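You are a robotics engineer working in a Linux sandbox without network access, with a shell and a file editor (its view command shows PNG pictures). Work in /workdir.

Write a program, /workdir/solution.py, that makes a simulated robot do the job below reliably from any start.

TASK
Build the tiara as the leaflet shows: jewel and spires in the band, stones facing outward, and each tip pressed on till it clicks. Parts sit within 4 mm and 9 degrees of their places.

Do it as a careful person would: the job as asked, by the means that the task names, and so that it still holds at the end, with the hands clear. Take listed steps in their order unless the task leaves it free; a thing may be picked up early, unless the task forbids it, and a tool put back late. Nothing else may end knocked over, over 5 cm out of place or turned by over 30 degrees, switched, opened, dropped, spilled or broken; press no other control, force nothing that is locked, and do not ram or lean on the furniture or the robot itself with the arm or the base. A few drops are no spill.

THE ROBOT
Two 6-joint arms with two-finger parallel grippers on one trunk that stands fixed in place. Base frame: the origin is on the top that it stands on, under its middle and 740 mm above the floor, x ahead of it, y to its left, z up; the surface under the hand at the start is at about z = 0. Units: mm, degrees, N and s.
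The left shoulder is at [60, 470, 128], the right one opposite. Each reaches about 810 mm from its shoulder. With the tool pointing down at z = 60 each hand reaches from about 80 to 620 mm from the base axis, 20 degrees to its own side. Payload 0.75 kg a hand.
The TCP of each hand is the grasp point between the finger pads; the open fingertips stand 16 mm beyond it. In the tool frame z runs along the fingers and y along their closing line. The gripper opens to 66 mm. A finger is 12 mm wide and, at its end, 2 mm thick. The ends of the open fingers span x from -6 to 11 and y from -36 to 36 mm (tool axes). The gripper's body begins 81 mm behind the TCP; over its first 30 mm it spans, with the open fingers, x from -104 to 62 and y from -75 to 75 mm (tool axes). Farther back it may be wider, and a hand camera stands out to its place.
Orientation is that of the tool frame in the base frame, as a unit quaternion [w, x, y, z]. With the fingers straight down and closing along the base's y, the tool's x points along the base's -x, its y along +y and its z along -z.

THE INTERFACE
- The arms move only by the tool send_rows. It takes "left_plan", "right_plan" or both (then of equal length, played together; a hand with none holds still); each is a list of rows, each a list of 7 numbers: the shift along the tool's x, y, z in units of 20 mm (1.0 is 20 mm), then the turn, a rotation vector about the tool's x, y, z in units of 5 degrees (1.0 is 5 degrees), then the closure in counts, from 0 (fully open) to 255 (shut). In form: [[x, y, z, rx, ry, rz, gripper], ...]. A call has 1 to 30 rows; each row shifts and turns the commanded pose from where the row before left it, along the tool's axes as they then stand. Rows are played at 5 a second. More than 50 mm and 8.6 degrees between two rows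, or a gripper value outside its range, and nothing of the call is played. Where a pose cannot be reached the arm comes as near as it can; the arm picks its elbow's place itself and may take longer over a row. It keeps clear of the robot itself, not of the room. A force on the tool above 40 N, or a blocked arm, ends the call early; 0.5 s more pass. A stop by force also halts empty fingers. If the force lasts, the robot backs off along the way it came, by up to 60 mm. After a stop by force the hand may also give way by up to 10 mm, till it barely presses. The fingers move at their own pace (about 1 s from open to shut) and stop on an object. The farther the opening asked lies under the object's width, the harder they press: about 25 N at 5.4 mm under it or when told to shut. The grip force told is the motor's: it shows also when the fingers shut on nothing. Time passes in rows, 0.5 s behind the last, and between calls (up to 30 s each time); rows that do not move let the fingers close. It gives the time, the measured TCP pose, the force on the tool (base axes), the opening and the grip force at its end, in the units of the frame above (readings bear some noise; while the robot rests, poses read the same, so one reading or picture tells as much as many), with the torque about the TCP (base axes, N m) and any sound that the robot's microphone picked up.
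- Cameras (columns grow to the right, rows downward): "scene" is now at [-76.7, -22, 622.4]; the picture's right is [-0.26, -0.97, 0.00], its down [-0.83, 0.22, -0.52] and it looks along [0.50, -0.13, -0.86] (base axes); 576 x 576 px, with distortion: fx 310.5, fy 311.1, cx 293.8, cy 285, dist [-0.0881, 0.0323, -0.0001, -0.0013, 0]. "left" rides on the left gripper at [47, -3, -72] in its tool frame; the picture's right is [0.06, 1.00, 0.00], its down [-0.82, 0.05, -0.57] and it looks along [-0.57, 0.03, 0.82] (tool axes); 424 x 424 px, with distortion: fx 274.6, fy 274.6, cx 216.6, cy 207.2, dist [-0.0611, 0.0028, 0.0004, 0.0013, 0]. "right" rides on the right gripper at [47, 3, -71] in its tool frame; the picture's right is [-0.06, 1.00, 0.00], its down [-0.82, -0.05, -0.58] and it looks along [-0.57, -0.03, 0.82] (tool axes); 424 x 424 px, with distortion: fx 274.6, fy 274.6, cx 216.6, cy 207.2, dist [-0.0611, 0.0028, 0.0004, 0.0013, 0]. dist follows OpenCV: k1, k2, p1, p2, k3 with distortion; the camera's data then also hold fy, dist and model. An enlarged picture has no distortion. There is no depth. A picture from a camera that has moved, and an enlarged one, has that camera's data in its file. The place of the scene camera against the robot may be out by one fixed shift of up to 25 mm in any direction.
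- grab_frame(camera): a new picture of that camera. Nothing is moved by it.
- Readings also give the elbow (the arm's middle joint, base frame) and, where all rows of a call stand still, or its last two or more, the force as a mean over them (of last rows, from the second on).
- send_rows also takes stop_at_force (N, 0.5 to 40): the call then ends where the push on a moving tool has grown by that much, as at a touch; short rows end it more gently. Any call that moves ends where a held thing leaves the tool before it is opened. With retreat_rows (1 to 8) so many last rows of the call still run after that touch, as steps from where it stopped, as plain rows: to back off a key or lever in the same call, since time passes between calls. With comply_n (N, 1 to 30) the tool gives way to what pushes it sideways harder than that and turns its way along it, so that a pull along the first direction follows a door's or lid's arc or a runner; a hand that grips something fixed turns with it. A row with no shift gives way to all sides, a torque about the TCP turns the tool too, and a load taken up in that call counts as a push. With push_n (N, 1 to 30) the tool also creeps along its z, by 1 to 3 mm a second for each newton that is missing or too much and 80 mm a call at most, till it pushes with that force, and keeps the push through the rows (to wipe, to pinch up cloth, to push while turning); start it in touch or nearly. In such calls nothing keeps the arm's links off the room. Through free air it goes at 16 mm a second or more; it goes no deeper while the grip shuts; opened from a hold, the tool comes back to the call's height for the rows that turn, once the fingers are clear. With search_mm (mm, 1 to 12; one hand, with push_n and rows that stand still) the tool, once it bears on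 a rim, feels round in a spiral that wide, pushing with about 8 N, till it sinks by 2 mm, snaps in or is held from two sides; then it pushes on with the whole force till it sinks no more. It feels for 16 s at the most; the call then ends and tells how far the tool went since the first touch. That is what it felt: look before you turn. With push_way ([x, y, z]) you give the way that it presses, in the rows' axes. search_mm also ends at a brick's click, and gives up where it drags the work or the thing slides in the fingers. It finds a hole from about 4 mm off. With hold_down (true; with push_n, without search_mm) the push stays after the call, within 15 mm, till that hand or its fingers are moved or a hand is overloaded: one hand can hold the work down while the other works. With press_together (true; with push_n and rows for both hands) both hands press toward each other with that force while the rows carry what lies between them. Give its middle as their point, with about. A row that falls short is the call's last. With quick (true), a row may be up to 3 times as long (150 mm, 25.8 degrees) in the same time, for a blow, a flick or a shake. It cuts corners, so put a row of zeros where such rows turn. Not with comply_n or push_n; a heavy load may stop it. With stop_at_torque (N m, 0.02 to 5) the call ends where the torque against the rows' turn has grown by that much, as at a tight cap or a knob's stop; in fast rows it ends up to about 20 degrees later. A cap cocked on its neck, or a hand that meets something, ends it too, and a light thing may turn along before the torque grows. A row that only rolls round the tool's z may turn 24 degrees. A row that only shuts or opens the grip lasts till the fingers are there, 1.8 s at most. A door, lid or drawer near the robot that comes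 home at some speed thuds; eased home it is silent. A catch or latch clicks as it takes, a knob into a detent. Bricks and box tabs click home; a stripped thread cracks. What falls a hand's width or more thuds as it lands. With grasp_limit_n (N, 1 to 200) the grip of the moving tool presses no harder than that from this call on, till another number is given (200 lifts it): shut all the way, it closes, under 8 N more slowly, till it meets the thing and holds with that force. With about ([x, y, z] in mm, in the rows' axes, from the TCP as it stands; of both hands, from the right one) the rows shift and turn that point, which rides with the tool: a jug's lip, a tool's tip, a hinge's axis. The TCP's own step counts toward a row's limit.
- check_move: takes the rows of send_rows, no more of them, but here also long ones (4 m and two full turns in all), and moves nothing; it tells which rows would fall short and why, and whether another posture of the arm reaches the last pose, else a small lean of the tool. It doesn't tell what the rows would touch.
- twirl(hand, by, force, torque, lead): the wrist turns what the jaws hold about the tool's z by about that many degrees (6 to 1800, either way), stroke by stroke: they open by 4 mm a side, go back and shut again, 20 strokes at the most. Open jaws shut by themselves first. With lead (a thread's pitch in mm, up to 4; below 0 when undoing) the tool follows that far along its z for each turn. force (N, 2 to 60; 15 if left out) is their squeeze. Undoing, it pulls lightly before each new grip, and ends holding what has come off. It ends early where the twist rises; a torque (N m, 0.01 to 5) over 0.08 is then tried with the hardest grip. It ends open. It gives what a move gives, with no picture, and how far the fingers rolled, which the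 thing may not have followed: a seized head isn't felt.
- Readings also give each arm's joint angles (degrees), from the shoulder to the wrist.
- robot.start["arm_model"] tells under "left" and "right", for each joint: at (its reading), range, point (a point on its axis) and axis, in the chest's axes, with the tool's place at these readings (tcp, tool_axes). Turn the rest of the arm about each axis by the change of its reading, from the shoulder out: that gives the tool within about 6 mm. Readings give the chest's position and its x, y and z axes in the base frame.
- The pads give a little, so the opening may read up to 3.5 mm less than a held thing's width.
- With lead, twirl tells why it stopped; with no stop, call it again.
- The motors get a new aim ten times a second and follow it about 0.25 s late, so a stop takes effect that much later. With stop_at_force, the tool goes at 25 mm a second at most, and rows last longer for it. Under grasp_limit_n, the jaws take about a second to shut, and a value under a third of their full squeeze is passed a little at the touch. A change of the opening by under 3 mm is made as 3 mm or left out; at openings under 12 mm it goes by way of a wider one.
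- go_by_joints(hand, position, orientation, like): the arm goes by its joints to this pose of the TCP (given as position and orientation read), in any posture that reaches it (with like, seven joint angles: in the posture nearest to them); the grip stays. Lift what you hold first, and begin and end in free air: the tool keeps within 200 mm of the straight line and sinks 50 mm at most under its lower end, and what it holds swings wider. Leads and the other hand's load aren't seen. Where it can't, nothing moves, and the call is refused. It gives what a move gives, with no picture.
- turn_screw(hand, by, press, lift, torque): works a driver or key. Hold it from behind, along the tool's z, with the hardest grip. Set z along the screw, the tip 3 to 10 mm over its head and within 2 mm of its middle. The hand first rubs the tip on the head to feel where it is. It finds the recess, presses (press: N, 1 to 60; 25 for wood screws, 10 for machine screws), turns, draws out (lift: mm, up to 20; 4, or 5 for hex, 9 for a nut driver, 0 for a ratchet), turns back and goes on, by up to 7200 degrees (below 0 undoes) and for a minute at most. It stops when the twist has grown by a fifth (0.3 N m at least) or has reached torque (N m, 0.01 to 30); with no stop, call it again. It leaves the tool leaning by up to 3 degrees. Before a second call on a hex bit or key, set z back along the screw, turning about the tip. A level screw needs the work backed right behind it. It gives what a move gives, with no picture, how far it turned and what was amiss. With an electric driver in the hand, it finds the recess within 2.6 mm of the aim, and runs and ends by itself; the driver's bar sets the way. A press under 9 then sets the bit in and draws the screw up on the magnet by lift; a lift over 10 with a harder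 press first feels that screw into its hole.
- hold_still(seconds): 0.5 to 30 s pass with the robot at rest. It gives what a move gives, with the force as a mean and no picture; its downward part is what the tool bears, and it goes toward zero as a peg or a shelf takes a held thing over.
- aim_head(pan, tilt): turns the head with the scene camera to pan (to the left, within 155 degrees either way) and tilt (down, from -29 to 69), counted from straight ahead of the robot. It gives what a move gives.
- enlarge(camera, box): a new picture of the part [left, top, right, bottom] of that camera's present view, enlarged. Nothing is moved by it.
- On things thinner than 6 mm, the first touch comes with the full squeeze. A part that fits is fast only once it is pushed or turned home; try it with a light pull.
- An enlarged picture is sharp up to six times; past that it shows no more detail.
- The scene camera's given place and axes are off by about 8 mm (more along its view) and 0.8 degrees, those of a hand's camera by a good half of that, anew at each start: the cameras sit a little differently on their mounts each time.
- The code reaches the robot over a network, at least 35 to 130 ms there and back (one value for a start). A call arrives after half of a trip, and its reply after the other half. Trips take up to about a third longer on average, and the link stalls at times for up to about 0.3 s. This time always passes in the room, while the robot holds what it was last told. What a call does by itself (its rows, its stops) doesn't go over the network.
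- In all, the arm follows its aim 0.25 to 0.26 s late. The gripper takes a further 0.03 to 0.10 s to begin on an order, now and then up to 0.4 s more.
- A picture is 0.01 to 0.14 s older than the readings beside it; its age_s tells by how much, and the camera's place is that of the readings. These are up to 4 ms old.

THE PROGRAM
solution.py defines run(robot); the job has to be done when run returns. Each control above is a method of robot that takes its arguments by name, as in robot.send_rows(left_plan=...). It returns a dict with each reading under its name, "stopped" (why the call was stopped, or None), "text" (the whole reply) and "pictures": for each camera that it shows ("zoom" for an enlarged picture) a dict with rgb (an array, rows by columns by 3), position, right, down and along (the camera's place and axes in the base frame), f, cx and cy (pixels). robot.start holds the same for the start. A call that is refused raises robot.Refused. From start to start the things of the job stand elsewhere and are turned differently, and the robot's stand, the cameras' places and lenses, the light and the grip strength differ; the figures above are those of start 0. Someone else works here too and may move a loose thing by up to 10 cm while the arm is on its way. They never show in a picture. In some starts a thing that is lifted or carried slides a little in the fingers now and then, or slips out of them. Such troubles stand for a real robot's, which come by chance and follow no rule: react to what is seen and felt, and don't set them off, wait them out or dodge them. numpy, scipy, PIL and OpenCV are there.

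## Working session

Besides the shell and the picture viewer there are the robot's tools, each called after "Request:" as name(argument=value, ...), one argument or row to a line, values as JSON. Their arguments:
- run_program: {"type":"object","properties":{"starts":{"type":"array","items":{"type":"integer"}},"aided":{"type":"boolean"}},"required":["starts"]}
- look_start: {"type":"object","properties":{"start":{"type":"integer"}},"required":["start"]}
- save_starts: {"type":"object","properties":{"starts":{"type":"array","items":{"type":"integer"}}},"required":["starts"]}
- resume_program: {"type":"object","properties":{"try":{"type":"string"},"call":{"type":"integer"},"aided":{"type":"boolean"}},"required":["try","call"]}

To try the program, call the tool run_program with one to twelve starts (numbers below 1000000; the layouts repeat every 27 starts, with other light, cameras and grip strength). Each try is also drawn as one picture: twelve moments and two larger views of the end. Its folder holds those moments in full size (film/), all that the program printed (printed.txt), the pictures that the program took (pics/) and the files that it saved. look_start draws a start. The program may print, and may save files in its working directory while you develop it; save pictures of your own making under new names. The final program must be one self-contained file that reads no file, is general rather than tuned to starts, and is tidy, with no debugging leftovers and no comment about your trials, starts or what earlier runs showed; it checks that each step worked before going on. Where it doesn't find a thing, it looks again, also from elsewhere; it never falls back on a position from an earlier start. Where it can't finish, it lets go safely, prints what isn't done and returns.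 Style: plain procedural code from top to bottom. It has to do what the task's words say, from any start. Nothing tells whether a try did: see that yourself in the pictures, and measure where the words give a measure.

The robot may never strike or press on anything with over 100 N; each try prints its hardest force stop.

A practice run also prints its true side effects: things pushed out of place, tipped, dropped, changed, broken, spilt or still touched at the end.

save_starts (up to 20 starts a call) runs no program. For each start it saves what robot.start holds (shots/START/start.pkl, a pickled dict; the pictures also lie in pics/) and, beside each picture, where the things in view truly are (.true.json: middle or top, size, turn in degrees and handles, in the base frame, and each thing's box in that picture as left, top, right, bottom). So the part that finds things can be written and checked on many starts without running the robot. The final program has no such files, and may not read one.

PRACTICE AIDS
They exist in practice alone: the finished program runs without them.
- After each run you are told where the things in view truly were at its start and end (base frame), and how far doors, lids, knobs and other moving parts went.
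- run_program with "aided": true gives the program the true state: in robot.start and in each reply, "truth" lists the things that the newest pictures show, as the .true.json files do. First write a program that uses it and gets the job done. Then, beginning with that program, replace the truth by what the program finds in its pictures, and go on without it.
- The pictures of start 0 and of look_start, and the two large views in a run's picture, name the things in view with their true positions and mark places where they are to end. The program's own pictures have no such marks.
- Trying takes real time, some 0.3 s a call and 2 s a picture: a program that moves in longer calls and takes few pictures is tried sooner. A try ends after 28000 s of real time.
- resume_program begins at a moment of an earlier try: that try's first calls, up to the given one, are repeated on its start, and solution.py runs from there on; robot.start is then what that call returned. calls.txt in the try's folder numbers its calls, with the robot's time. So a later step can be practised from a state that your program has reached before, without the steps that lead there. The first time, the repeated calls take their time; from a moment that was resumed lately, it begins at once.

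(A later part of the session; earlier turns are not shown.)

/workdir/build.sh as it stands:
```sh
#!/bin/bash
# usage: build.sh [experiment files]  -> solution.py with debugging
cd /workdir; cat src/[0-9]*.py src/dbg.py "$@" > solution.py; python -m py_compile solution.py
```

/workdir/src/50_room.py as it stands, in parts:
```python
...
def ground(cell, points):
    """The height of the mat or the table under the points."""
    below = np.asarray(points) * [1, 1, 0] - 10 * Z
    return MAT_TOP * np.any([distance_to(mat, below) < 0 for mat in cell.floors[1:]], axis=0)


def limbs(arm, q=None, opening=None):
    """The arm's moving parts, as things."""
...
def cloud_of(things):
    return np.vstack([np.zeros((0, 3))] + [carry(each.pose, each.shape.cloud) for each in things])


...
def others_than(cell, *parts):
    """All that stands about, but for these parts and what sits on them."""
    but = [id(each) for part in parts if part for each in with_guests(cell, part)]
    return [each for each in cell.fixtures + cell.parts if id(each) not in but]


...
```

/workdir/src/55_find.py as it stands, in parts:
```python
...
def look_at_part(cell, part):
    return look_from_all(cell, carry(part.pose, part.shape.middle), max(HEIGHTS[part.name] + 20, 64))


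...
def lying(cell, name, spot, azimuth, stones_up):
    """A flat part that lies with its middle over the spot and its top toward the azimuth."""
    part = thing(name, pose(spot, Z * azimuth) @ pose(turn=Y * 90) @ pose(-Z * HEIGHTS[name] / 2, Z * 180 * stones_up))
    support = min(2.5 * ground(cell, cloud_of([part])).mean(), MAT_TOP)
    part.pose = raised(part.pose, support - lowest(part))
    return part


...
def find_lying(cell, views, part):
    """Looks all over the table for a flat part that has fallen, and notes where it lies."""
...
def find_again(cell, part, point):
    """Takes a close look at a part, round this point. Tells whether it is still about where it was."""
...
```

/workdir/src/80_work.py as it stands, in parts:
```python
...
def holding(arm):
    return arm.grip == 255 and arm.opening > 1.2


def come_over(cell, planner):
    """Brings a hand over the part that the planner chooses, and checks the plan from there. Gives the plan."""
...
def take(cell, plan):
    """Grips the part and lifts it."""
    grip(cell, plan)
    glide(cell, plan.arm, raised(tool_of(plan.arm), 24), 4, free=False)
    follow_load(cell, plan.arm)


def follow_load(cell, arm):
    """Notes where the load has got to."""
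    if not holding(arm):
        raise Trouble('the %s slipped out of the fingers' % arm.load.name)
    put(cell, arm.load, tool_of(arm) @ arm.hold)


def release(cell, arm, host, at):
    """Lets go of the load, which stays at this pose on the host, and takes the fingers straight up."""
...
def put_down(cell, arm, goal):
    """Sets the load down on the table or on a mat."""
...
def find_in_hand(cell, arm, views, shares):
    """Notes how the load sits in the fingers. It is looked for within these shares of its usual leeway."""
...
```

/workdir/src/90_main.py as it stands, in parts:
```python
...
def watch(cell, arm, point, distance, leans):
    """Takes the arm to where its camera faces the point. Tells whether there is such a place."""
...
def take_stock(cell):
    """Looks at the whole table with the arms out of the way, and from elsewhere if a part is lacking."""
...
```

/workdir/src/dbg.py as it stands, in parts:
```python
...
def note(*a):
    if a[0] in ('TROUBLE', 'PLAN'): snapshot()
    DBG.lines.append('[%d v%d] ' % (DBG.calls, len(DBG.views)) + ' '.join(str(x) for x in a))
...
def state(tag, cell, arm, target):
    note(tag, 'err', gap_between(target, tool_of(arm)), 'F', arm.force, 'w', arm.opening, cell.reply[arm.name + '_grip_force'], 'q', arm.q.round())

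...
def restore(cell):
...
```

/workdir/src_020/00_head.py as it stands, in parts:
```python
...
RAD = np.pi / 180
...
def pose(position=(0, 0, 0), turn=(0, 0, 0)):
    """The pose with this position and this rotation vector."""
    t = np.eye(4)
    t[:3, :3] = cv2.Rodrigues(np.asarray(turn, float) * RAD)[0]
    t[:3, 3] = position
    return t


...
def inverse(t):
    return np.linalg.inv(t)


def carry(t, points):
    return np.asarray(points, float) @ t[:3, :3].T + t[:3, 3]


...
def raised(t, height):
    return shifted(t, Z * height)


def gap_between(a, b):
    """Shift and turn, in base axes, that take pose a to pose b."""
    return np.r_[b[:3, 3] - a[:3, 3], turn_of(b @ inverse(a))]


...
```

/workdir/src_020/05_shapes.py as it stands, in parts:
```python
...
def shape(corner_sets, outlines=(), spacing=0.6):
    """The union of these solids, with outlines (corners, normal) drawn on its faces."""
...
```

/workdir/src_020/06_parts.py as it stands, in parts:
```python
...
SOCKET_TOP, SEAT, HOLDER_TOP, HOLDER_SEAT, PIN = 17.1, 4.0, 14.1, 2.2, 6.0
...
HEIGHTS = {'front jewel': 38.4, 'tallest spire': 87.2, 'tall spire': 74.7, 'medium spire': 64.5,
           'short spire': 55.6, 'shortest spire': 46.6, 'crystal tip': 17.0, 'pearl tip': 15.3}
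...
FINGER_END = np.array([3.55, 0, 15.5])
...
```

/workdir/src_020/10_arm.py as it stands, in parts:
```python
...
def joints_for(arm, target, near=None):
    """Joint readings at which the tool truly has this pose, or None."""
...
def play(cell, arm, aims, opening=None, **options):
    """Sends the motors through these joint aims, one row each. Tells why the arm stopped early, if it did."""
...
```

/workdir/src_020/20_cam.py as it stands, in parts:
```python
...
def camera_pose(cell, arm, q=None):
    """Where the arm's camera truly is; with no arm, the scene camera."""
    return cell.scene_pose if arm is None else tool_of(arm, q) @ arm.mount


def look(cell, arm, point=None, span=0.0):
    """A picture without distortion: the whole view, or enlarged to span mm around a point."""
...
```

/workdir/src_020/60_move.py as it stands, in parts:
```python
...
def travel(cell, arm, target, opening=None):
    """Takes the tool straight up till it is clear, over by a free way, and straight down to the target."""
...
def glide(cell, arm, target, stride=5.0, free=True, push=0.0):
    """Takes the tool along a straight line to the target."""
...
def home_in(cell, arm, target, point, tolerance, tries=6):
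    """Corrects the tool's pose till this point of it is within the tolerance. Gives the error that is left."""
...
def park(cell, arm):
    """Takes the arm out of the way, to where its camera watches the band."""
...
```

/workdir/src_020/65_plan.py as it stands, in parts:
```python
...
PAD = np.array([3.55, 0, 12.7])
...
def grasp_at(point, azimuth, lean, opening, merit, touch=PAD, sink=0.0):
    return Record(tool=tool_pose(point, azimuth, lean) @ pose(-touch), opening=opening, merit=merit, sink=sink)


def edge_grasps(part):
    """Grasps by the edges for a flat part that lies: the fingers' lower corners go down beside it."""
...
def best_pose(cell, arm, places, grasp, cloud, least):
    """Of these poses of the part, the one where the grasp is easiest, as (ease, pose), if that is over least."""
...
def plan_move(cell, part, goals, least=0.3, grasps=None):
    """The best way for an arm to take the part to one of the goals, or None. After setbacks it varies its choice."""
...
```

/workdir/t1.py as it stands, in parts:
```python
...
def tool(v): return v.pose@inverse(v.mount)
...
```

```bash
cd /workdir; export OMP_NUM_THREADS=1; grep -E "PLAN|TROUBLE|at grasp|shut|put down|LYING|REFUSED" runs/021_start41/notes.txt | cut -c1-170 | sed -n '14,70p'; grep -E "^\[(60[6-9]|61[0-2]) " runs/021_start41/notes.txt | cut -c1-200; cat tools/fits.py | head -20
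```

```text
[842 v281] LYING tall spire 0.67 [363.05 -45.98  10.53] [-0.78 -0.63 -0.  ] -0.9999825339558776
[842 v281] PLAN tall spire right ease 0.4 opening 22 lean [35, 55] [392.01 -22.39  10.63] [ 255.51 -177.85   12.75]
[845 v281] TROUBLE row 18 steps farther than a row can; nothing moved
[922 v358] LYING tall spire 0.67 [363.02 -46.1   10.43] [-0.78 -0.63 -0.  ] -0.9999807526657747
[1031 v429] LYING tall spire 0.67 [362.5  -46.03  10.77] [-0.78 -0.63 -0.  ] -0.9999088061576923
[1031 v429] PLAN tall spire right ease 0.4 opening 22 lean [35, 55] [391.46 -22.45  10.89] [ 255.35 -177.51   12.85]
[1046 v432] at grasp err [-0.06  0.88  1.22  0.15 -0.17  0.11] F [0.6 2.  5.3] w 21.8 0.1 q [  60.   21.  110.  -39.   20. -128.]
[1047 v432] shut err [-0.81  1.47  1.11  0.38 -0.05  0.32] F [0.3 2.3 2.6] w 0.0 20.1 q [  60.   21.  110.  -38.   20. -128.]
[1047 v432] TROUBLE the fingers missed the tall spire
[1129 v510] LYING tall spire 0.59 [369.23 -55.86   7.38] [-0.95 -0.28 -0.11] -0.951863051041037
[1129 v510] PLAN tall spire right ease 0.4 opening 19.2 lean [53, 45] [404.86 -45.47  11.57] [ 255.36 -177.81   12.81]
[1141 v512] at grasp err [ 0.81  0.31 -0.05 -0.02 -0.15  0.05] F [1.1 2.1 1.7] w 19.0 0.0 q [  59.   27.  112. -110.   26.  148.]
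[1142 v512] shut err [ 0.61  0.56  0.9   0.03 -0.37  0.01] F [1.  2.6 2.4] w 10.4 25.9 q [  60.   27.  112. -110.   26.  148.]
[1205 v536] TROUBLE the tall spire is not held as it was
[1213 v539] put down err [-0.35  0.33 -0.29 -0.17 -0.21  0.4 ] F [-2.8 -4.8  4.3] w 7.8 26.2 q [  60.   26.  112. -108.   25.  146.]
[1295 v614] LYING tall spire 0.69 [370.66 -59.07  10.69] [-0.92 -0.38 -0.  ] -0.9999793650001694
[1295 v614] PLAN tall spire right ease 2.8 opening 22 lean [28, 62] [405.17 -44.8   10.76] [ 253.94 -179.87   12.8 ]
[1306 v617] at grasp err [-0.46 -0.17  0.59 -0.19  0.02 -0.09] F [-2.6 -0.9  3.9] w 22.0 0.2 q [  61.   24.  102.  -30.   37. -122.]
[1307 v617] shut err [ 0.92 -0.63 -0.12 -0.04  0.19 -0.19] F [1.3 2.2 3.4] w 0.0 20.5 q [  61.   24.  102.  -30.   37. -122.]
[1307 v617] TROUBLE the fingers missed the tall spire
[1389 v695] LYING tall spire 0.58 [377.18 -56.66   6.68] [-0.96 -0.25 -0.08] -0.9377257520132768
[1496 v765] LYING tall spire 0.57 [377.21 -56.34   6.55] [-0.96 -0.26 -0.08] -0.9401663440553383
[1496 v765] PLAN tall spire right ease 0.6 opening 15.2 lean [52, 45] [413.19 -46.8    9.59] [ 253.97 -179.85   12.81]
[1508 v767] at grasp err [ 0.11  0.32  0.9   0.18 -0.18  0.11] F [ 4.8  5.4 -6.6] w 15.3 0.5 q [  57.   27.  112. -113.   23.  154.]
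[1509 v767] shut err [-0.84  0.47  0.44 -0.02  0.12  0.31] F [ 2.4  3.1 -4.6] w 0.0 19.1 q [  58.   27.  112. -113.   22.  153.]
[1509 v767] TROUBLE the fingers missed the tall spire
[1592 v845] LYING tall spire 0.52 [376.07 -54.6    2.84] [-0.98 -0.17 -0.01] -0.9999634092112274
[1592 v845] PLAN tall spire right ease 1.3 opening 22 lean [19, 19] [412.85 -48.11   3.05] [205.79 -78.41   1.95]
[1602 v848] at grasp err [-0.33  0.25  0.97  0.11  0.06 -0.05] F [-1.6 -1.9  5.5] w 21.1 0.1 q [  48.   47.   58.   16.   89. -148.]
[1603 v848] shut err [-0.25 -0.04  0.12  0.03  0.08 -0.06] F [-8.5 -8.8  2.8] w 15.7 25.9 q [  48.   47.   58.   16.   89. -148.]
[1608 v848] put down err [ 1.12  0.67  2.42  0.16 -0.15 -0.19] F [1.5 1.  5.9] w 15.7 26.3 q [ 67.  21. 105.  24.  44. -71.]
[1610 v848] PLAN tall spire right ease 2.8 opening 26 lean [28, 62] [205.79 -78.41   1.95] [ 253.74 -179.87   12.67]
[1625 v851] at grasp err [ 0.09  0.75  1.11  0.31 -0.16 -0.21] F [-1.3 -7.2  3.7] w 25.8 0.0 q [ 82.  43.  69. -15.  92. -37.]
[1626 v851] shut err [-1.59  1.52  1.09  0.29 -0.22  0.05] F [-1.7 -2.9  3.9] w 0.0 20.5 q [ 82.  43.  69. -16.  92. -37.]
[1626 v851] TROUBLE the fingers missed the tall spire
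[1708 v929] LYING tall spire 0.52 [204.47 -77.11   2.31] [-0.5   0.86 -0.  ] -0.9997306424029649
[1708 v929] PLAN tall spire right ease 3.4 opening 22 lean [35, 55] [ 223.32 -109.35    2.43] [ 253.84 -179.76   12.69]
[1720 v932] at grasp err [-0.17  0.3   1.14  0.02 -0.04  0.06] F [-1.2  1.2  5.8] w 22.0 0.4 q [ 81.  42.  73. -20.  94. -38.]
[1721 v932] shut err [ 0.44  0.61  1.15  0.09 -0.21  0.18] F [-1.1  1.5  5.8] w 0.0 20.5 q [ 81.  42.  73. -20.  94. -38.]
[1721 v932] TROUBLE the fingers missed the tall spire
[1803 v1010] LYING tall spire 0.51 [ 218.   -104.03    2.34] [-0.44  0.9  -0.01] -0.9998930299078375
[606 v104] shut err [ 0.17 -0.13 -0.47 -0.1  -0.19  0.05] F [ 9.4 10.1 -0.1] w 2.9 26.7 q [ 50.  45.  65.  60.  38. -80.]
[612 v106] fit 120 band views [104, 105] n [518, 481] score 0.45 moved [ 0.21 -0.32  0.07  0.04 -0.01 -0.  ] slack 0.36
[612 v106] fit 121 tall spire views [104, 105] n [387, 389] score 0.28 moved [ 0.87 -2.06 -0.67 -1.27 -0.58  0.41] slack 0.00
[612 v106] fit 122 tall spire views [104, 105] n [322, 392] score 0.32 moved [-5.86  3.6  -1.82  3.48  4.71  0.3 ] slack 0.01
[612 v106] TROUBLE the tall spire is not held as it was
# usage: fits.py RUN fit ids... [-vID view ids] -> v/s.png
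exec(open('/workdir/tools/env.py').read())
ims=[]; size=400
for a in sys.argv[1:]:
    if a.startswith('runs'): cell,V,M=load(a)
    elif a[0]=='s': size=int(a[1:])
    elif a[0]=='v': im=pic(V[int(a[1:])]).rgb[:,:,::-1].astype(np.uint8).copy(); cv2.putText(im,a,(3,16),0,.6,(0,255,255),1); ims.append(im)
    else: ims+=draw(V,*[cell.fits[int(b)] for b in a.split('+')],k=1)
ims=[cv2.resize(i,(size,size),interpolation=cv2.INTER_AREA) for i in ims]; c=min(len(ims),1600//size)
ims+=[0*ims[0]]*(-len(ims)%c)
cv2.imwrite('/workdir/v/s.png',np.vstack([np.hstack(ims[i:i+c]) for i in range(0,len(ims),c)]))
```

```bash
cd /workdir; export OMP_NUM_THREADS=1; python tools/fits.py runs/021_start41 s400 120+121 v106 v107 v201 v202 v203 v204 v205 v206 v617 v618; grep -E "^\[(74[6-9]|75[0-9]|1295|129[6-9]|130[0-7]) " runs/021_start41/notes.txt | cut -c1-180
```

```text
[746 v200] fit 196 tall spire views [197, 198, 199] n [359, 231, 360] score 0.56 moved [ 0.33  0.17 -0.03 -0.13 -0.3   0.59] slack 0.27
[746 v200] SITS True [ 0.33  0.17 -0.03 -0.13 -0.3   0.59]
[746 v200] PLAN tall spire right ease 0.3 opening 26 lean [28, 62] [390.59 -23.7   10.55] [ 255.57 -177.53   12.83]
[753 v203] fit 197 tall spire views [200, 201, 202] n [376, 294, 0] score 0.70 moved [-0.03 -0.66 -0.16 -0.22 -0.15 -0.18] slack 0.39
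[753 v203] fit 198 tall spire views [200, 201, 202] n [376, 294, 0] score 0.71 moved [ 0.01 -0.   -0.01 -0.    0.    0.  ] slack 0.39
[753 v203] stones 5.0
[756 v203] home_in 1 [ 0.23 -0.24 -0.25]
[759 v203] at grasp err [ 0.82  0.85  1.09  0.06 -0.22  0.02] F [ 4.7  7.  -1.3] w 25.9 0.1 q [  59.   22.  105.  -20.   28. -147.]
[1295 v614] fit 527 tall spire views [612, 613] n [0, 446] score 0.01 moved [-2.24 -0.11 -0.22 -0.    0.61  1.2 ] slack 0.01
[1295 v614] fit 528 tall spire views [612, 613] n [0, 446] score 0.01 moved [-0.1  -0.09  0.01  0.05  0.07 -0.02] slack 0.01
[1295 v614] fit 529 tall spire views [612, 613] n [0, 462] score 0.06 moved [ 1.68 -8.62 -5.11  5.96 -5.42  3.1 ] slack 0.07
[1295 v614] fit 530 tall spire views [612, 613] n [0, 463] score 0.07 moved [ 1.01 -0.17 -0.06  0.09 -0.21  1.1 ] slack 0.02
[1295 v614] fit 531 tall spire views [612, 613] n [0, 446] score 0.01 moved [-2.24 -0.11 -0.22 -0.    0.61  1.2 ] slack 0.01
[1295 v614] fit 532 tall spire views [612, 613] n [0, 446] score 0.01 moved [-0.1  -0.09  0.01  0.05  0.08 -0.02] slack 0.01
[1295 v614] fit 533 tall spire views [612, 613] n [0, 462] score 0.06 moved [ 1.81 -8.61 -5.25  6.17 -5.44  3.29] slack 0.07
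[1295 v614] fit 534 tall spire views [612, 613] n [0, 463] score 0.08 moved [ 1.24 -0.23 -0.02  0.03 -0.25  1.35] slack 0.03
[1295 v614] stones 6.0
[1295 v614] LYING tall spire 0.69 [370.66 -59.07  10.69] [-0.92 -0.38 -0.  ] -0.9999793650001694
[1295 v614] rests 535 crystal tip [(89, -146, 53, 0.34), (89, -145, 41, 0.32), (0, -5, 40, 0.34), (89, -146, 39, 0.34), (89, -146, 38, 0.34)]
[1295 v614] tip 0.99 0.93 crystal tip [ 206. -472.    8.]
[1295 v614] rests 536 crystal tip [(89, -114, 47, 0.37), (89, -113, 47, 0.36), (85, -114, 34, 0.37), (85, -114, 33, 0.37), (0, 106, 22, 0.32)]
[1295 v614] tip 0.96 0.93 crystal tip [ 480.5 -331.     8. ]
[1295 v614] rests 537 crystal tip [(89, 119, 56, 0.43), (86, 121, 51, 0.46), (0, -8, 31, 0.35), (89, 146, 19, 0.31), (149, -2, 17, 0.29)]
[1295 v614] tip 0.94 0.97 crystal tip [ 438.5 -311.5    8. ]
[1295 v614] rests 538 crystal tip [(89, -52, 85, 0.46), (89, -52, 67, 0.46), (89, 128, 28, 0.34), (89, 149, 19, 0.31), (87, 129, 14, 0.35)]
[1295 v614] tip 0.91 0.96 crystal tip [ 150.5 -116.5    8. ]
[1295 v614] rests 539 crystal tip [(179, -95, 236, 0.62), (179, -90, 189, 0.62), (85, 133, 99, 0.51), (0, -84, 89, 0.45), (5, -64, 87, 0.48)]
[1295 v614] tip 0.88 1.07 crystal tip [ 284. -391.   16.]
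[1295 v614] rests 540 pearl tip [(0, 74, 190, 0.74), (63, 136, 169, 0.8), (62, 138, 163, 0.86), (14, 137, 155, 0.85), (89, 144, 146, 0.57)]
[1295 v614] tip 0.81 1.09 pearl tip [ 273.5 -322.    16. ]
[1295 v614] rests 541 pearl tip [(90, -139, 92, 0.47), (0, -105, 84, 0.45), (10, -133, 81, 0.49), (90, 134, 70, 0.42), (92, -137, 68, 0.46)]
[1295 v614] tip 0.69 0.74 pearl tip [ 410.  -392.5   16. ]
[1295 v614] rests 542 pearl tip [(0, -13, 122, 0.69), (69, 121, 101, 0.82), (150, -50, 99, 0.48), (89, 122, 96, 0.59), (149, -32, 88, 0.45)]
[1295 v614] tip 0.66 0.85 pearl tip [ 249.5 -523.     8. ]
[1295 v614] rests 543 pearl tip [(0, -45, 100, 0.48), (17, -66, 84, 0.48), (149, -51, 77, 0.37), (153, -23, 71, 0.39), (150, -21, 69, 0.36)]
[1295 v614] tip 0.54 0.58 pearl tip [ 462.5 -379.     8. ]
[1295 v614] rests 544 pearl tip [(90, -96, 6, 0.27), (98, -94, 1, 0.31), (89, 178, -6, 0.23), (89, 0, -9, 0.23), (89, -7, -12, 0.22)]
[1295 v614] tip 0.31 0.22 pearl tip [237.5 132.5  16. ]
[1295 v614] PLAN tall spire right ease 2.8 opening 22 lean [28, 62] [405.17 -44.8   10.76] [ 253.94 -179.87   12.8 ]
[1301 v617] fit 545 tall spire views [614, 615, 616] n [453, 294, 0] score 0.68 moved [ 0.19  0.06  0.12 -0.37 -0.03 -0.01] slack 0.27
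[1301 v617] fit 546 tall spire views [614, 615, 616] n [453, 294, 0] score 0.68 moved [ 0.  0.  0. -0. -0. -0.] slack 0.27
[1301 v617] stones 5.1
[1305 v617] home_in 2 [0.15 0.02 0.53]
[1306 v617] at grasp err [-0.46 -0.17  0.59 -0.19  0.02 -0.09] F [-2.6 -0.9  3.9] w 22.0 0.2 q [  61.   24.  102.  -30.   37. -122.]
[1307 v617] shut err [ 0.92 -0.63 -0.12 -0.04  0.19 -0.19] F [1.3 2.2 3.4] w 0.0 20.5 q [  61.   24.  102.  -30.   37. -122.]
[1307 v617] TROUBLE the fingers missed the tall spire
```

View /workdir/v/s.png

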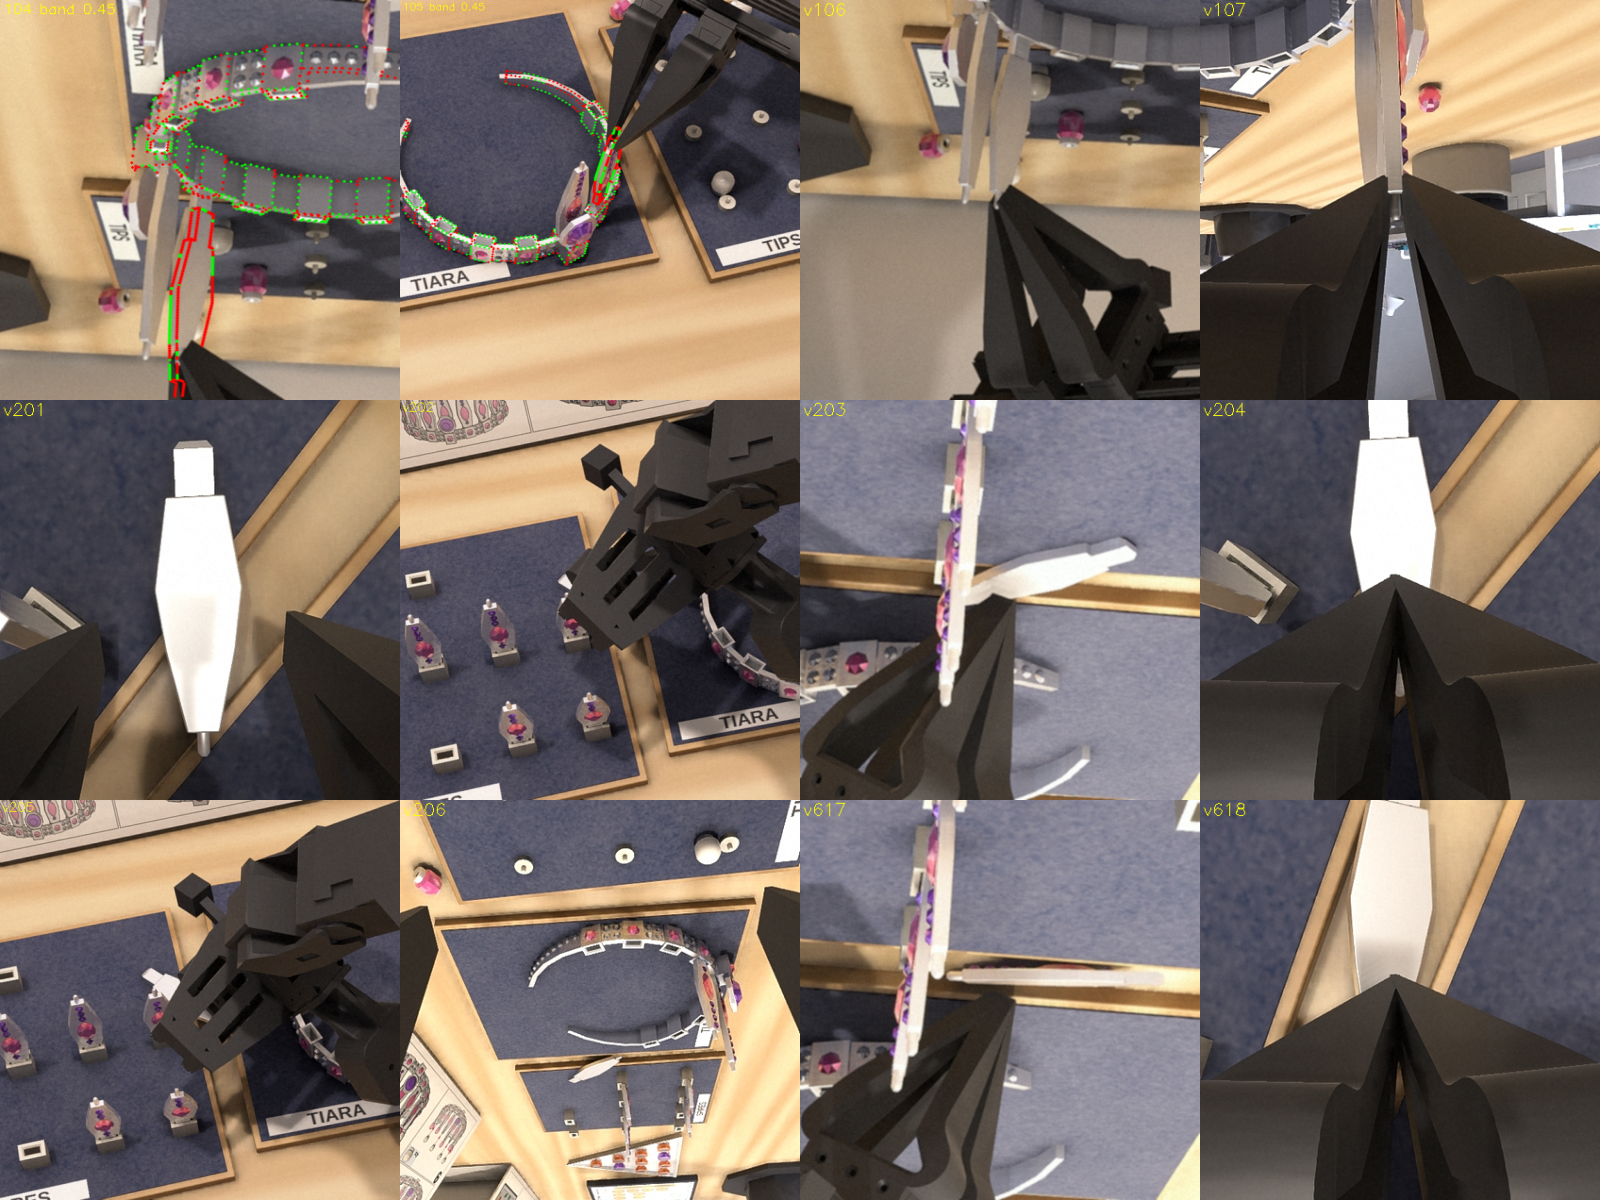

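```bash
cd /workdir; export OMP_NUM_THREADS=1; cat > x1.py <<'E'
RESUME = ('021_start41', 1708)
def refind(cell, part):
    p = carry(part.pose, part.shape.middle); part.missing = True
    find_lying(cell, [look(cell, None, p, 230)], part)
def _run(robot):
    cell = Record(robot=robot); restore(cell); cell.reply = None
    part = next(p for p in cell.parts if p.name == 'tall spire' and p.host is None)
    arm = cell.right
    blade = HEIGHTS[part.name] - PIN - 13.8
    for slant, limit, z, width, push in ((55, 5, 13.8 + 0.7 * blade, 16, 3), (55, 5, 13.8 + 0.39 * blade, 21, 3), (62, 10, 13.8 + 0.39 * blade, 21, 3), (45, 5, 13.8 + 0.39 * blade, 21, 3), (62, 200, 13.8 + 0.39 * blade, 21, 3)):
        try:
            note('TRIAL', slant, limit, z, push)
            up = np.sign(part.pose[2, 0])
            grasps = [grasp_at((up * (5 * abs(np.cos(slant * RAD)) - 1), 0, z - 3.5 * np.sin(2 * slant * RAD)), 90 - 90 * up * side, side * slant, width + 8, 0, FINGER_END, 2.0) for side in (1, -1)]
            cloud = cloud_of(others_than(cell, part))
            grasp = max(grasps, key=lambda g: best_pose(cell, arm, [part.pose], g, cloud, -0.5)[0])
            travel(cell, arm, raised(part.pose @ grasp.tool, 30), grasp.opening)
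            point = carry(part.pose @ grasp.tool, FINGER_END)
            if np.linalg.norm(camera_pose(cell, cell.left)[:3, 3] - point) > 260:
                note('watch', watch(cell, cell.left, point, 190, (25, 15, 5)))
            find_again(cell, part, point)
            target = part.pose @ grasp.tool
            ends = cloud_of(limbs(arm, joints_for(arm, target), grasp.opening)[:2])
            target = raised(target, -(ends[:, 2] - ground(cell, ends)).min())
            glide(cell, arm, raised(target, 13)); home_in(cell, arm, raised(target, 13), PAD, 0.9, 3)
            for h, p in ((3, 0), (1.5, 0), (0, 0), (-1, 0), (-1, push)):
                glide(cell, arm, raised(target, h), 2, free=False, push=p); state('h %s %s' % (h, p), cell, arm, target)
            look(cell, cell.left, point, 40); look(cell, arm, point, 40)
            play(cell, arm, [arm.aim] * 8, 0, grasp_limit_n=limit); state('shut', cell, arm, target)
            look(cell, cell.left, point, 40); look(cell, arm, point, 40)
            if not holding(arm):
                play(cell, arm, [arm.aim], grasp.opening, grasp_limit_n=200)
                park(cell, arm); refind(cell, part); continue
            arm.load, arm.hold = part, inverse(target) @ part.pose
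            at = part.pose
            glide(cell, arm, raised(target, 24), 4, free=False); state('lifted', cell, arm, target)
            follow_load(cell, arm); views = look_at_part(cell, part); before = part.pose
            find_in_hand(cell, arm, views, (1, 3, 6)); note('HOLD', gap_between(before, part.pose))
            for more in (10, 15, 200):
                if more > limit and slant == 45:
                    play(cell, arm, [arm.aim] * 5, 0, grasp_limit_n=more); state('more %s' % more, cell, arm, target)
            follow_load(cell, arm); views = look_at_part(cell, part); before = part.pose
            find_in_hand(cell, arm, views, (1, 3, 6)); note('HOLD', gap_between(before, part.pose))
            glide(cell, arm, raised(at, 0.5) @ inverse(arm.hold), 2, free=False)
            release(cell, arm, None, at)
            play(cell, arm, [arm.aim], grasp_limit_n=200)
        except (Trouble, robot.Refused) as t:
            note('TROUBLE', t); arm.load = None
            play(cell, arm, [arm.aim], 30, grasp_limit_n=200)
            park(cell, arm); refind(cell, part)
E
./build.sh x1.py
```

```text
(no output)
```

Request:
resume_program(
  try="021_start41",
  call=1708,
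)

```text
start 41: the program ran to its end; ended at 1659 s after 194 calls; force stops 0; side effects: none; picture: runs/022_start41/film.png
truly, at the start (base frame, mm): tiara band middle [325.0, -156.0, 17.0], turned -12.0 degrees; front jewel middle [262.0, 74.0, 29.0], turned -91.0 degrees; shortest spire middle [264.0, -20.0, 33.0], turned -91.0 degrees; short spire middle [332.0, -20.0, 38.0], turned -91.0 degrees; medium spire middle [333.0, 74.0, 42.0], turned -91.0 degrees; tall spire middle [401.0, 73.0, 47.0], turned -91.0 degrees; tallest spire middle [267.0, 121.0, 53.0], turned -91.0 degrees; tall spire middle [402.0, 120.0, 47.0], turned -91.0 degrees; medium spire middle [333.0, 27.0, 42.0], turned -91.0 degrees; short spire middle [265.0, 27.0, 38.0], turned -91.0 degrees; shortest spire middle [334.0, 121.0, 33.0], turned -91.0 degrees; crystal tip middle [146.0, -114.0, 7.0], turned -52.0 degrees; pearl tip middle [268.0, -321.0, 16.0], turned -41.0 degrees; crystal tip middle [438.0, -312.0, 7.0], turned 31.0 degrees; pearl tip middle [408.0, -393.0, 15.0], turned -52.0 degrees; crystal tip middle [480.0, -330.0, 7.0], turned -112.0 degrees
truly, at the end (base frame, mm): tiara band middle [309.0, -187.0, 17.0], turned -73.0 degrees; front jewel middle [240.0, -209.0, 32.0], turned -74.0 degrees; shortest spire middle [258.0, -17.0, 33.0], turned -92.0 degrees; short spire middle [324.0, -20.0, 38.0], turned -92.0 degrees; medium spire middle [330.0, 74.0, 42.0], turned -92.0 degrees; tall spire middle [357.0, -54.0, 7.0], turned -73.0 degrees; tallest spire middle [251.0, -205.0, 56.0], turned -73.0 degrees; tall spire middle [264.0, -229.0, 50.0], turned -51.0 degrees; medium spire middle [326.0, 27.0, 42.0], turned -92.0 degrees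; short spire middle [260.0, 30.0, 38.0], turned -92.0 degrees; shortest spire middle [331.0, 121.0, 33.0], turned -92.0 degrees; crystal tip middle [146.0, -114.0, 7.0], turned -52.0 degrees; pearl tip middle [268.0, -321.0, 16.0], turned -41.0 degrees; crystal tip middle [438.0, -312.0, 7.0], turned 31.0 degrees; pearl tip middle [408.0, -393.0, 15.0], turned -52.0 degrees; crystal tip middle [480.0, -330.0, 7.0], turned -112.0 degrees
```

```bash
cd /workdir; head -2 runs/021_start41/calls.txt; tail -2 runs/021_start41/calls.txt; sed -n '1708p' runs/021_start41/calls.txt; tail -2 runs/022_start41/calls.txt; sed -n '1707,1710p' runs/022_start41/calls.txt; grep -vE "\] (fit|home_in|rests|tip |stones|STANDING|likely|cal)" runs/022_start41/notes.txt | cut -c1-170 | head -50
```

```text
1 2.4 s send_rows
2 3.1 s go_by_joints
1801 1488.2 s enlarge
1802 1488.3 s enlarge
1708 1450.2 s go_by_joints
1901 1658.7 s enlarge
1902 1658.8 s enlarge
1707 1440.0 s enlarge
1708 1451.3 s go_by_joints
1709 1452.3 s go_by_joints
1710 1453.7 s send_rows
[1708 v0] TRIAL 55 5 52.230000000000004 3
[1712 v0] watch False
[1717 v3] h 3 0 err [-0.02  0.75  3.76  0.09  0.24  0.16] F [0.2 4.2 3.5] w 24.2 0.2 q [ 81.  41.  74. -19.  95. 141.]
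[1718 v3] h 1.5 0 err [ 0.11  0.6   2.11 -0.02  0.15  0.17] F [0.5 2.  3.7] w 24.2 0.1 q [ 81.  42.  74. -20.  95. 141.]
[1719 v3] h 0 0 err [0.11 0.71 1.67 0.06 0.11 0.12] F [-0.5  3.   5.4] w 24.2 0.1 q [ 81.  42.  74. -20.  95. 141.]
[1720 v3] h -1 0 err [-0.06  0.85  1.69  0.07 -0.02  0.16] F [0.  2.6 6.4] w 24.1 0.1 q [ 81.  42.  74. -20.  95. 142.]
[1721 v3] h -1 3 err [ 0.16  0.88  1.42  0.11 -0.14  0.15] F [-0.4  7.8  8.6] w 23.9 0.0 q [ 81.  42.  74. -20.  94. 142.]
[1724 v5] shut err [ 3.35  1.9   1.32  0.77 -0.47 -0.15] F [ 0.8 -0.1  6.9] w 0.0 19.6 q [ 81.  42.  74. -20.  94. 142.]
[1746 v21] TRIAL 55 5 35.211 3
[1750 v21] watch False
[1756 v24] h 3 0 err [ 1.24  0.26  3.3  -0.04 -0.48 -0.01] F [0.7 2.9 2.6] w 28.6 0.1 q [ 80.  39.  78. -21.  92. 142.]
[1757 v24] h 1.5 0 err [-0.12  0.95  1.67  0.18 -0.04 -0.01] F [-1.7  2.6  2.9] w 28.6 0.1 q [ 80.  39.  78. -20.  92. 141.]
[1758 v24] h 0 0 err [-0.08  0.77  1.26  0.2  -0.11 -0.04] F [-0.4  1.4  6.7] w 28.3 0.0 q [ 80.  39.  79. -20.  92. 142.]
[1759 v24] h -1 0 err [-0.03  0.68  1.27  0.13 -0.11  0.09] F [-1.7 -5.7  7. ] w 28.4 0.2 q [ 80.  39.  79. -20.  92. 141.]
[1760 v24] h -1 3 err [-0.04  0.76  1.2   0.15 -0.11  0.1 ] F [-2.3  1.3  8.6] w 28.3 0.0 q [ 80.  39.  79. -20.  92. 141.]
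[1763 v26] shut err [ 4.55  2.19  1.52  0.62 -0.84  0.12] F [0.8 5.2 8.1] w 0.0 20.4 q [ 79.  39.  78. -21.  92. 142.]
[1785 v42] TRIAL 62 10 35.211 3
[1788 v42] watch False
[1796 v45] h 3 0 err [0.61 1.6  3.77 0.28 0.2  0.26] F [1.  2.6 3.6] w 29.0 0.1 q [ 78.  36.  82. -17.  86. -40.]
[1797 v45] h 1.5 0 err [ 1.05  1.23  2.13  0.24 -0.12  0.1 ] F [0.9 2.8 3. ] w 29.0 0.0 q [ 78.  36.  82. -17.  85. -40.]
[1798 v45] h 0 0 err [ 0.24  1.2   0.96  0.22 -0.12  0.  ] F [1.6 2.4 5.3] w 29.1 0.1 q [ 78.  36.  82. -17.  85. -40.]
[1799 v45] h -1 0 err [ 0.32  1.28  0.9   0.24 -0.13  0.01] F [-0.1  3.4  7.3] w 28.8 0.0 q [ 78.  36.  82. -17.  85. -40.]
[1800 v45] h -1 3 err [ 0.39  1.33  0.85  0.25 -0.19  0.07] F [-0.7  3.8  6.5] w 28.8 0.1 q [ 78.  36.  82. -17.  85. -40.]
[1803 v47] shut err [ 2.93  2.45  0.48  0.67 -0.34  0.29] F [2.7 2.7 4.8] w 0.0 9.5 q [ 78.  36.  82. -17.  85. -40.]
[1825 v63] TRIAL 45 5 35.211 3
[1829 v63] watch False
[1834 v66] h 3 0 err [ 0.27  2.06  2.93  0.42  0.02 -0.08] F [0.4 0.4 3.3] w 29.0 0.0 q [ 82.  45.  71. -25. 102. 142.]
[1835 v66] h 1.5 0 err [ 0.78  1.37  2.44  0.31 -0.18 -0.03] F [0.5 5.1 0.7] w 29.0 0.1 q [ 82.  45.  71. -25. 102. 142.]
[1836 v66] h 0 0 err [ 0.67  1.3   1.49  0.38 -0.2   0.  ] F [ 0.5 -0.7  5.2] w 29.0 0.1 q [ 82.  45.  71. -25. 102. 142.]
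[1837 v66] h -1 0 err [ 0.41  1.32  1.52  0.23 -0.42  0.25] F [-0.7 -8.2  7.5] w 29.1 0.0 q [ 82.  45.  71. -25. 102. 142.]
[1838 v66] h -1 3 err [ 0.38  1.39  1.55  0.23 -0.43  0.26] F [-1.4 -2.6  8. ] w 29.1 0.5 q [ 82.  45.  71. -25. 102. 142.]
[1841 v68] shut err [ 4.79  2.63  1.5   0.76 -0.62  0.38] F [ 1.1 -0.3  6. ] w 0.0 11.1 q [ 81.  45.  71. -26. 101. 142.]
[1863 v84] TRIAL 62 200 35.211 3
[1866 v84] watch False
[1873 v87] h 3 0 err [ 0.58  0.94  2.43  0.49 -0.09  0.06] F [-0.5  2.2  3.4] w 29.0 0.1 q [ 78.  36.  82. -17.  85. -40.]
[1874 v87] h 1.5 0 err [ 0.14 -0.67  0.86 -0.24 -0.09 -0.11] F [ -2.5 -10.6   0.7] w 29.1 0.0 q [ 78.  36.  82. -17.  86. -40.]
[1875 v87] h 0 0 err [ 0.12 -0.64  0.89 -0.29 -0.04 -0.03] F [ 0.  -3.   2.8] w 29.0 0.0 q [ 78.  36.  82. -17.  86. -40.]
[1876 v87] h -1 0 err [ 0.14 -0.49  0.76 -0.1  -0.3  -0.54] F [0.8 4.2 7.1] w 28.7 0.0 q [ 78.  36.  82. -17.  86. -39.]
[1877 v87] h -1 3 err [ 0.14 -0.5   0.76 -0.15 -0.21 -0.36] F [0.  0.1 8.2] w 28.8 0.0 q [ 78.  36.  82. -17.  86. -40.]
[1880 v89] shut err [ 3.9   1.85  0.45  0.56 -0.6   0.01] F [1.6 1.1 4.9] w 0.0 20.7 q [ 78.  36.  82. -17.  85. -40.]
real 691 s
```

```bash
cd /workdir; export OMP_NUM_THREADS=1; python - <<'E'
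s=open('x1.py').read()
s=s.replace('''    find_lying(cell, [look(cell, None, p, 230)], part)
''','''    find_lying(cell, [look(cell, None, p, 300)], part)
    if part.missing: take_stock(cell)
def bring(cell, part):
    for _ in range(4):
        if np.linalg.norm(carry(part.pose, part.shape.middle) - [170, -30, 0]) < 45: return
        try:
            goals = [lying(cell, part.name, np.array([170., -30, 0]), az, part.pose[2, 0] > 0).pose for az in (-100, -80, 80, 100)]
            plan = come_over(cell, lambda: plan_move(cell, part, goals, 0.05, [g for g in edge_grasps(part) if abs(g.tool[2, 2]) < 0.4]))
            take(cell, plan); put_down(cell, plan.arm, plan.goal)
        except Trouble as t:
            note('TROUBLE', t); cell.left.load = cell.right.load = None
        for arm in cell.arms: park(cell, arm)
        refind(cell, part)
''')
s=s.replace("    arm = cell.right\n","    arm = cell.right\n    take_stock(cell)\n")
s=s.replace("            note('TRIAL'","            bring(cell, part)\n            note('TRIAL'")
s=s.replace("190, (25, 15, 5))","240, (25, 15, 5, -5))").replace("> 260","> 290")
s=s.replace("((3, 0), (1.5, 0), (0, 0), (-1, 0), (-1, push))","((3, 0), (1.5, 0), (0.3, 0))")
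open('x1.py','w').write(s)
E
./build.sh x1.py
```

```text
(no output)
```

Request:
resume_program(
  try="021_start41",
  call=1708,
)

```text
start 41: the program ran to its end; ended at 1693 s after 270 calls; force stops 0; side effects: none; picture: runs/023_start41/film.png
truly, at the start (base frame, mm): tiara band middle [325.0, -156.0, 17.0], turned -12.0 degrees; front jewel middle [262.0, 74.0, 29.0], turned -91.0 degrees; shortest spire middle [264.0, -20.0, 33.0], turned -91.0 degrees; short spire middle [332.0, -20.0, 38.0], turned -91.0 degrees; medium spire middle [333.0, 74.0, 42.0], turned -91.0 degrees; tall spire middle [401.0, 73.0, 47.0], turned -91.0 degrees; tallest spire middle [267.0, 121.0, 53.0], turned -91.0 degrees; tall spire middle [402.0, 120.0, 47.0], turned -91.0 degrees; medium spire middle [333.0, 27.0, 42.0], turned -91.0 degrees; short spire middle [265.0, 27.0, 38.0], turned -91.0 degrees; shortest spire middle [334.0, 121.0, 33.0], turned -91.0 degrees; crystal tip middle [146.0, -114.0, 7.0], turned -52.0 degrees; pearl tip middle [268.0, -321.0, 16.0], turned -41.0 degrees; crystal tip middle [438.0, -312.0, 7.0], turned 31.0 degrees; pearl tip middle [408.0, -393.0, 15.0], turned -52.0 degrees; crystal tip middle [480.0, -330.0, 7.0], turned -112.0 degrees
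truly, at the end (base frame, mm): tiara band middle [309.0, -187.0, 17.0], turned -73.0 degrees; front jewel middle [240.0, -209.0, 32.0], turned -74.0 degrees; shortest spire middle [258.0, -17.0, 33.0], turned -92.0 degrees; short spire middle [324.0, -20.0, 38.0], turned -92.0 degrees; medium spire middle [330.0, 74.0, 42.0], turned -92.0 degrees; tall spire middle [162.0, -5.0, 2.0], turned 13.0 degrees; tallest spire middle [251.0, -205.0, 56.0], turned -73.0 degrees; tall spire middle [264.0, -229.0, 50.0], turned -51.0 degrees; medium spire middle [326.0, 27.0, 42.0], turned -92.0 degrees; short spire middle [260.0, 30.0, 38.0], turned -92.0 degrees; shortest spire middle [331.0, 121.0, 33.0], turned -92.0 degrees; crystal tip middle [146.0, -114.0, 7.0], turned -52.0 degrees; pearl tip middle [268.0, -321.0, 16.0], turned -41.0 degrees; crystal tip middle [438.0, -312.0, 7.0], turned 31.0 degrees; pearl tip middle [408.0, -393.0, 15.0], turned -52.0 degrees; crystal tip middle [480.0, -330.0, 7.0], turned -112.0 degrees
```

```bash
cd /workdir; grep -vE "\] (fit|home_in|rests|tip |stones|STANDING|likely|cal)" runs/023_start41/notes.txt | cut -c1-130 | head -70
```

```text
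[1782 v74] LYING tall spire 0.57 [361.54 -54.44   7.49] [-0.96 -0.25 -0.11] -0.9418982729879793
[1782 v74] PLAN tall spire right ease 3.4 opening 19.2 lean [19, 0] [397.44 -45.    11.68] [163.51   6.78   1.95]
[1795 v77] at grasp err [0.7  0.67 1.55 0.09 0.02 0.14] F [4.3 4.2 0.7] w 19.5 0.1 q [47. 33. 83. 17. 51. 19.]
[1796 v77] shut err [ 0.7   0.39  1.14  0.09  0.07 -0.09] F [4.5 4.4 3.9] w 7.8 26.4 q [47. 33. 83. 17. 50. 19.]
[1801 v77] put down err [ 0.2   0.16  1.51  0.07 -0.03  0.33] F [-1.4 -2.7  5.7] w 7.8 26.1 q [ 77.  33.  83.   1.  65. -26.]
[1821 v91] LYING tall spire 0.53 [170.43 -30.84   2.55] [ 0.18 -0.98 -0.  ] -0.9999910903094904
[1821 v91] TRIAL 55 5 52.230000000000004 3
[1826 v91] watch True
[1834 v94] h 3 0 err [ 0.91  1.36  4.37  0.41 -0.18 -0.  ] F [0.6 2.  4.1] w 23.5 0.0 q [ 67.  14. 124.  60.  22. -90.]
[1835 v94] h 1.5 0 err [ 0.35 -0.13  1.88 -0.03 -0.1   0.16] F [ 0.  -0.5  1.2] w 23.5 0.1 q [ 67.  14. 124.  60.  22. -90.]
[1836 v94] h 0.3 0 err [ 0.23  0.1   1.86  0.09 -0.01  0.1 ] F [ 0.3 -2.5  6.3] w 23.5 0.0 q [ 67.  14. 124.  61.  22. -90.]
[1839 v96] shut err [-2.35  1.3   1.51  0.41 -0.02  0.54] F [0.1 0.4 5.3] w 0.0 11.0 q [ 67.  14. 124.  62.  22. -92.]
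[1860 v112] LYING tall spire 0.55 [167.44  -4.72   2.62] [ 0.11 -0.99 -0.  ] -0.9999944321707978
[1860 v112] TRIAL 55 5 35.211 3
[1869 v115] h 3 0 err [-0.19 -0.17  2.65  0.29 -0.22  0.28] F [0.4 1.8 3.8] w 29.0 0.1 q [ 71.  18. 117.  53.  18. -75.]
[1870 v115] h 1.5 0 err [-0.2  -0.26  1.6   0.1   0.02  0.14] F [-3.4 -8.   5.8] w 29.0 0.1 q [ 71.  18. 117.  52.  18. -74.]
[1871 v115] h 0.3 0 err [-0.2  -0.18  1.62  0.12  0.09  0.07] F [-2.3 -8.9  4.7] w 29.1 0.5 q [ 71.  18. 117.  53.  18. -74.]
[1874 v117] shut err [-2.23  1.55  1.81  0.22 -0.15  0.31] F [-1.8 -6.1  3.5] w 20.3 5.3 q [ 72.  18. 117.  52.  18. -74.]
[1877 v119] lifted err [-0.41 -1.18 22.6  -0.18  0.05  0.29] F [-1.2 -0.1 -7. ] w 20.3 4.9 q [ 71.  15. 116.  44.  21. -65.]
[1880 v122] HOLD [-0.91 -0.42 -1.35 -0.5  -2.49  2.22]
[1883 v125] HOLD [ 0.33 -0.13  0.12 -0.1  -0.5  -0.05]
[1887 v125] TRIAL 62 10 35.211 3
[1895 v128] h 3 0 err [-0.57 -0.74  2.58 -0.09 -0.25  0.13] F [-0.4 -0.8  3.8] w 28.3 0.0 q [ 73.  19. 112.  26.  24. -48.]
[1896 v128] h 1.5 0 err [-1.02  0.04  1.57 -0.01 -0.09  0.31] F [-2.7 -8.3  2.3] w 28.3 0.4 q [ 73.  19. 112.  26.  24. -48.]
[1897 v128] h 0.3 0 err [-0.16  0.61  1.47  0.23 -0.04 -0.05] F [-2.2 -3.7  3.7] w 28.4 0.1 q [ 73.  19. 112.  27.  24. -48.]
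[1900 v130] shut err [-1.85  0.76  1.36  0.17  0.31 -0.06] F [-1.7 -3.1  4.4] w 20.0 9.1 q [ 73.  19. 112.  27.  24. -49.]
[1903 v132] lifted err [-1.2  -0.89 22.75 -0.19  0.1   0.01] F [-0.4  0.5 -7.2] w 20.0 9.1 q [ 73.  17. 111.  23.  28. -44.]
[1906 v135] HOLD [-0.74 -1.03 -1.78 -1.39  0.34  1.92]
[1909 v138] HOLD [ 0.05  0.06  0.14 -0.1   0.54 -0.02]
[1913 v138] TRIAL 45 5 35.211 3
[1921 v141] h 3 0 err [ 0.59  1.59  3.93  0.2  -0.   -0.03] F [0.9 1.8 3.7] w 28.0 0.1 q [ 69.  19. 122.  95.  20.  61.]
[1922 v141] h 1.5 0 err [ 0.7   1.76  2.53  0.21  0.03 -0.16] F [1.  2.8 3.8] w 28.0 0.1 q [ 69.  19. 122.  96.  20.  60.]
[1923 v141] h 0.3 0 err [ 0.38  0.79  1.38  0.16 -0.02 -0.13] F [-1.5  1.6  3.4] w 28.0 0.0 q [ 69.  19. 122.  97.  20.  60.]
[1926 v143] shut err [-0.7   1.08  1.08  0.32  0.21  0.33] F [-1.3 -1.7  4.4] w 20.3 3.7 q [ 69.  19. 122.  97.  21.  59.]
[1929 v145] lifted err [ 1.07  0.42 24.21  0.06 -0.26 -0.13] F [ 2.3  1.8 -5.9] w 20.3 3.6 q [ 69.  16. 121.  85.  20.  72.]
[1932 v148] HOLD [-1.48 -0.98  1.41  2.11  0.61  0.62]
[1933 v148] more 10 err [ 1.02 -0.21 24.5  -0.19 -0.18 -0.19] F [ 0.7  0.7 -5.4] w 19.9 9.5 q [ 69.  16. 121.  83.  20.  74.]
[1934 v148] more 15 err [ 1.3   0.82 25.53  0.1   0.03 -0.48] F [ 0.2  1.9 -3.8] w 19.7 15.0 q [ 69.  16. 121.  84.  20.  73.]
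[1935 v148] more 200 err [-0.36  0.32 25.35 -0.12  0.02  0.19] F [-1.5 -1.4 -5. ] w 19.5 25.7 q [ 69.  16. 121.  83.  21.  74.]
[1938 v151] HOLD [ 0.18 -0.13 -1.58 -1.76 -0.01 -0.16]
[1942 v151] TRIAL 62 200 35.211 3
[1950 v154] h 3 0 err [ 0.33  0.36  3.44  0.29 -0.11  0.03] F [0.5 1.7 3.9] w 27.4 0.0 q [ 72.  20. 110.  25.  28. 133.]
[1951 v154] h 1.5 0 err [ 0.06 -0.27  1.77 -0.01 -0.02  0.07] F [-1.5 -7.5  1.2] w 27.4 0.1 q [ 72.  20. 110.  24.  28. 133.]
[1952 v154] h 0.3 0 err [ 0.58  1.42  2.25  0.57 -0.13 -0.18] F [0.3 2.2 3.5] w 27.4 0.1 q [ 72.  20. 110.  25.  27. 133.]
[1955 v156] shut err [ 0.18  1.33  1.76  0.48 -0.12  0.07] F [-0.3 -1.9  4.4] w 19.5 26.0 q [ 72.  20. 110.  25.  28. 133.]
[1958 v158] STOP stopped in row 11 (right hand): the held thing left the tool; the commanded pose is now the measured one
[1958 v158] TEXT stopped in row 11 (right hand): the held thing left the tool; the commanded pose is now the measured one
[1959 v158] TROUBLE stopped in row 11 (right hand): the held thing left the tool; the commanded pose is now the measured one
[1978 v172] LYING tall spire 0.57 [166.13  -4.7    2.6 ] [ 0.22 -0.98  0.  ] -0.9999872385184396
real 215 s
```

```bash
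cd /workdir; export OMP_NUM_THREADS=1; python tools/fits.py runs/023_start41 s400 v94 v95 v115 v117 v118 v119 v143 v144 v146 v149 v156 v157
```

```text
(no output)
```

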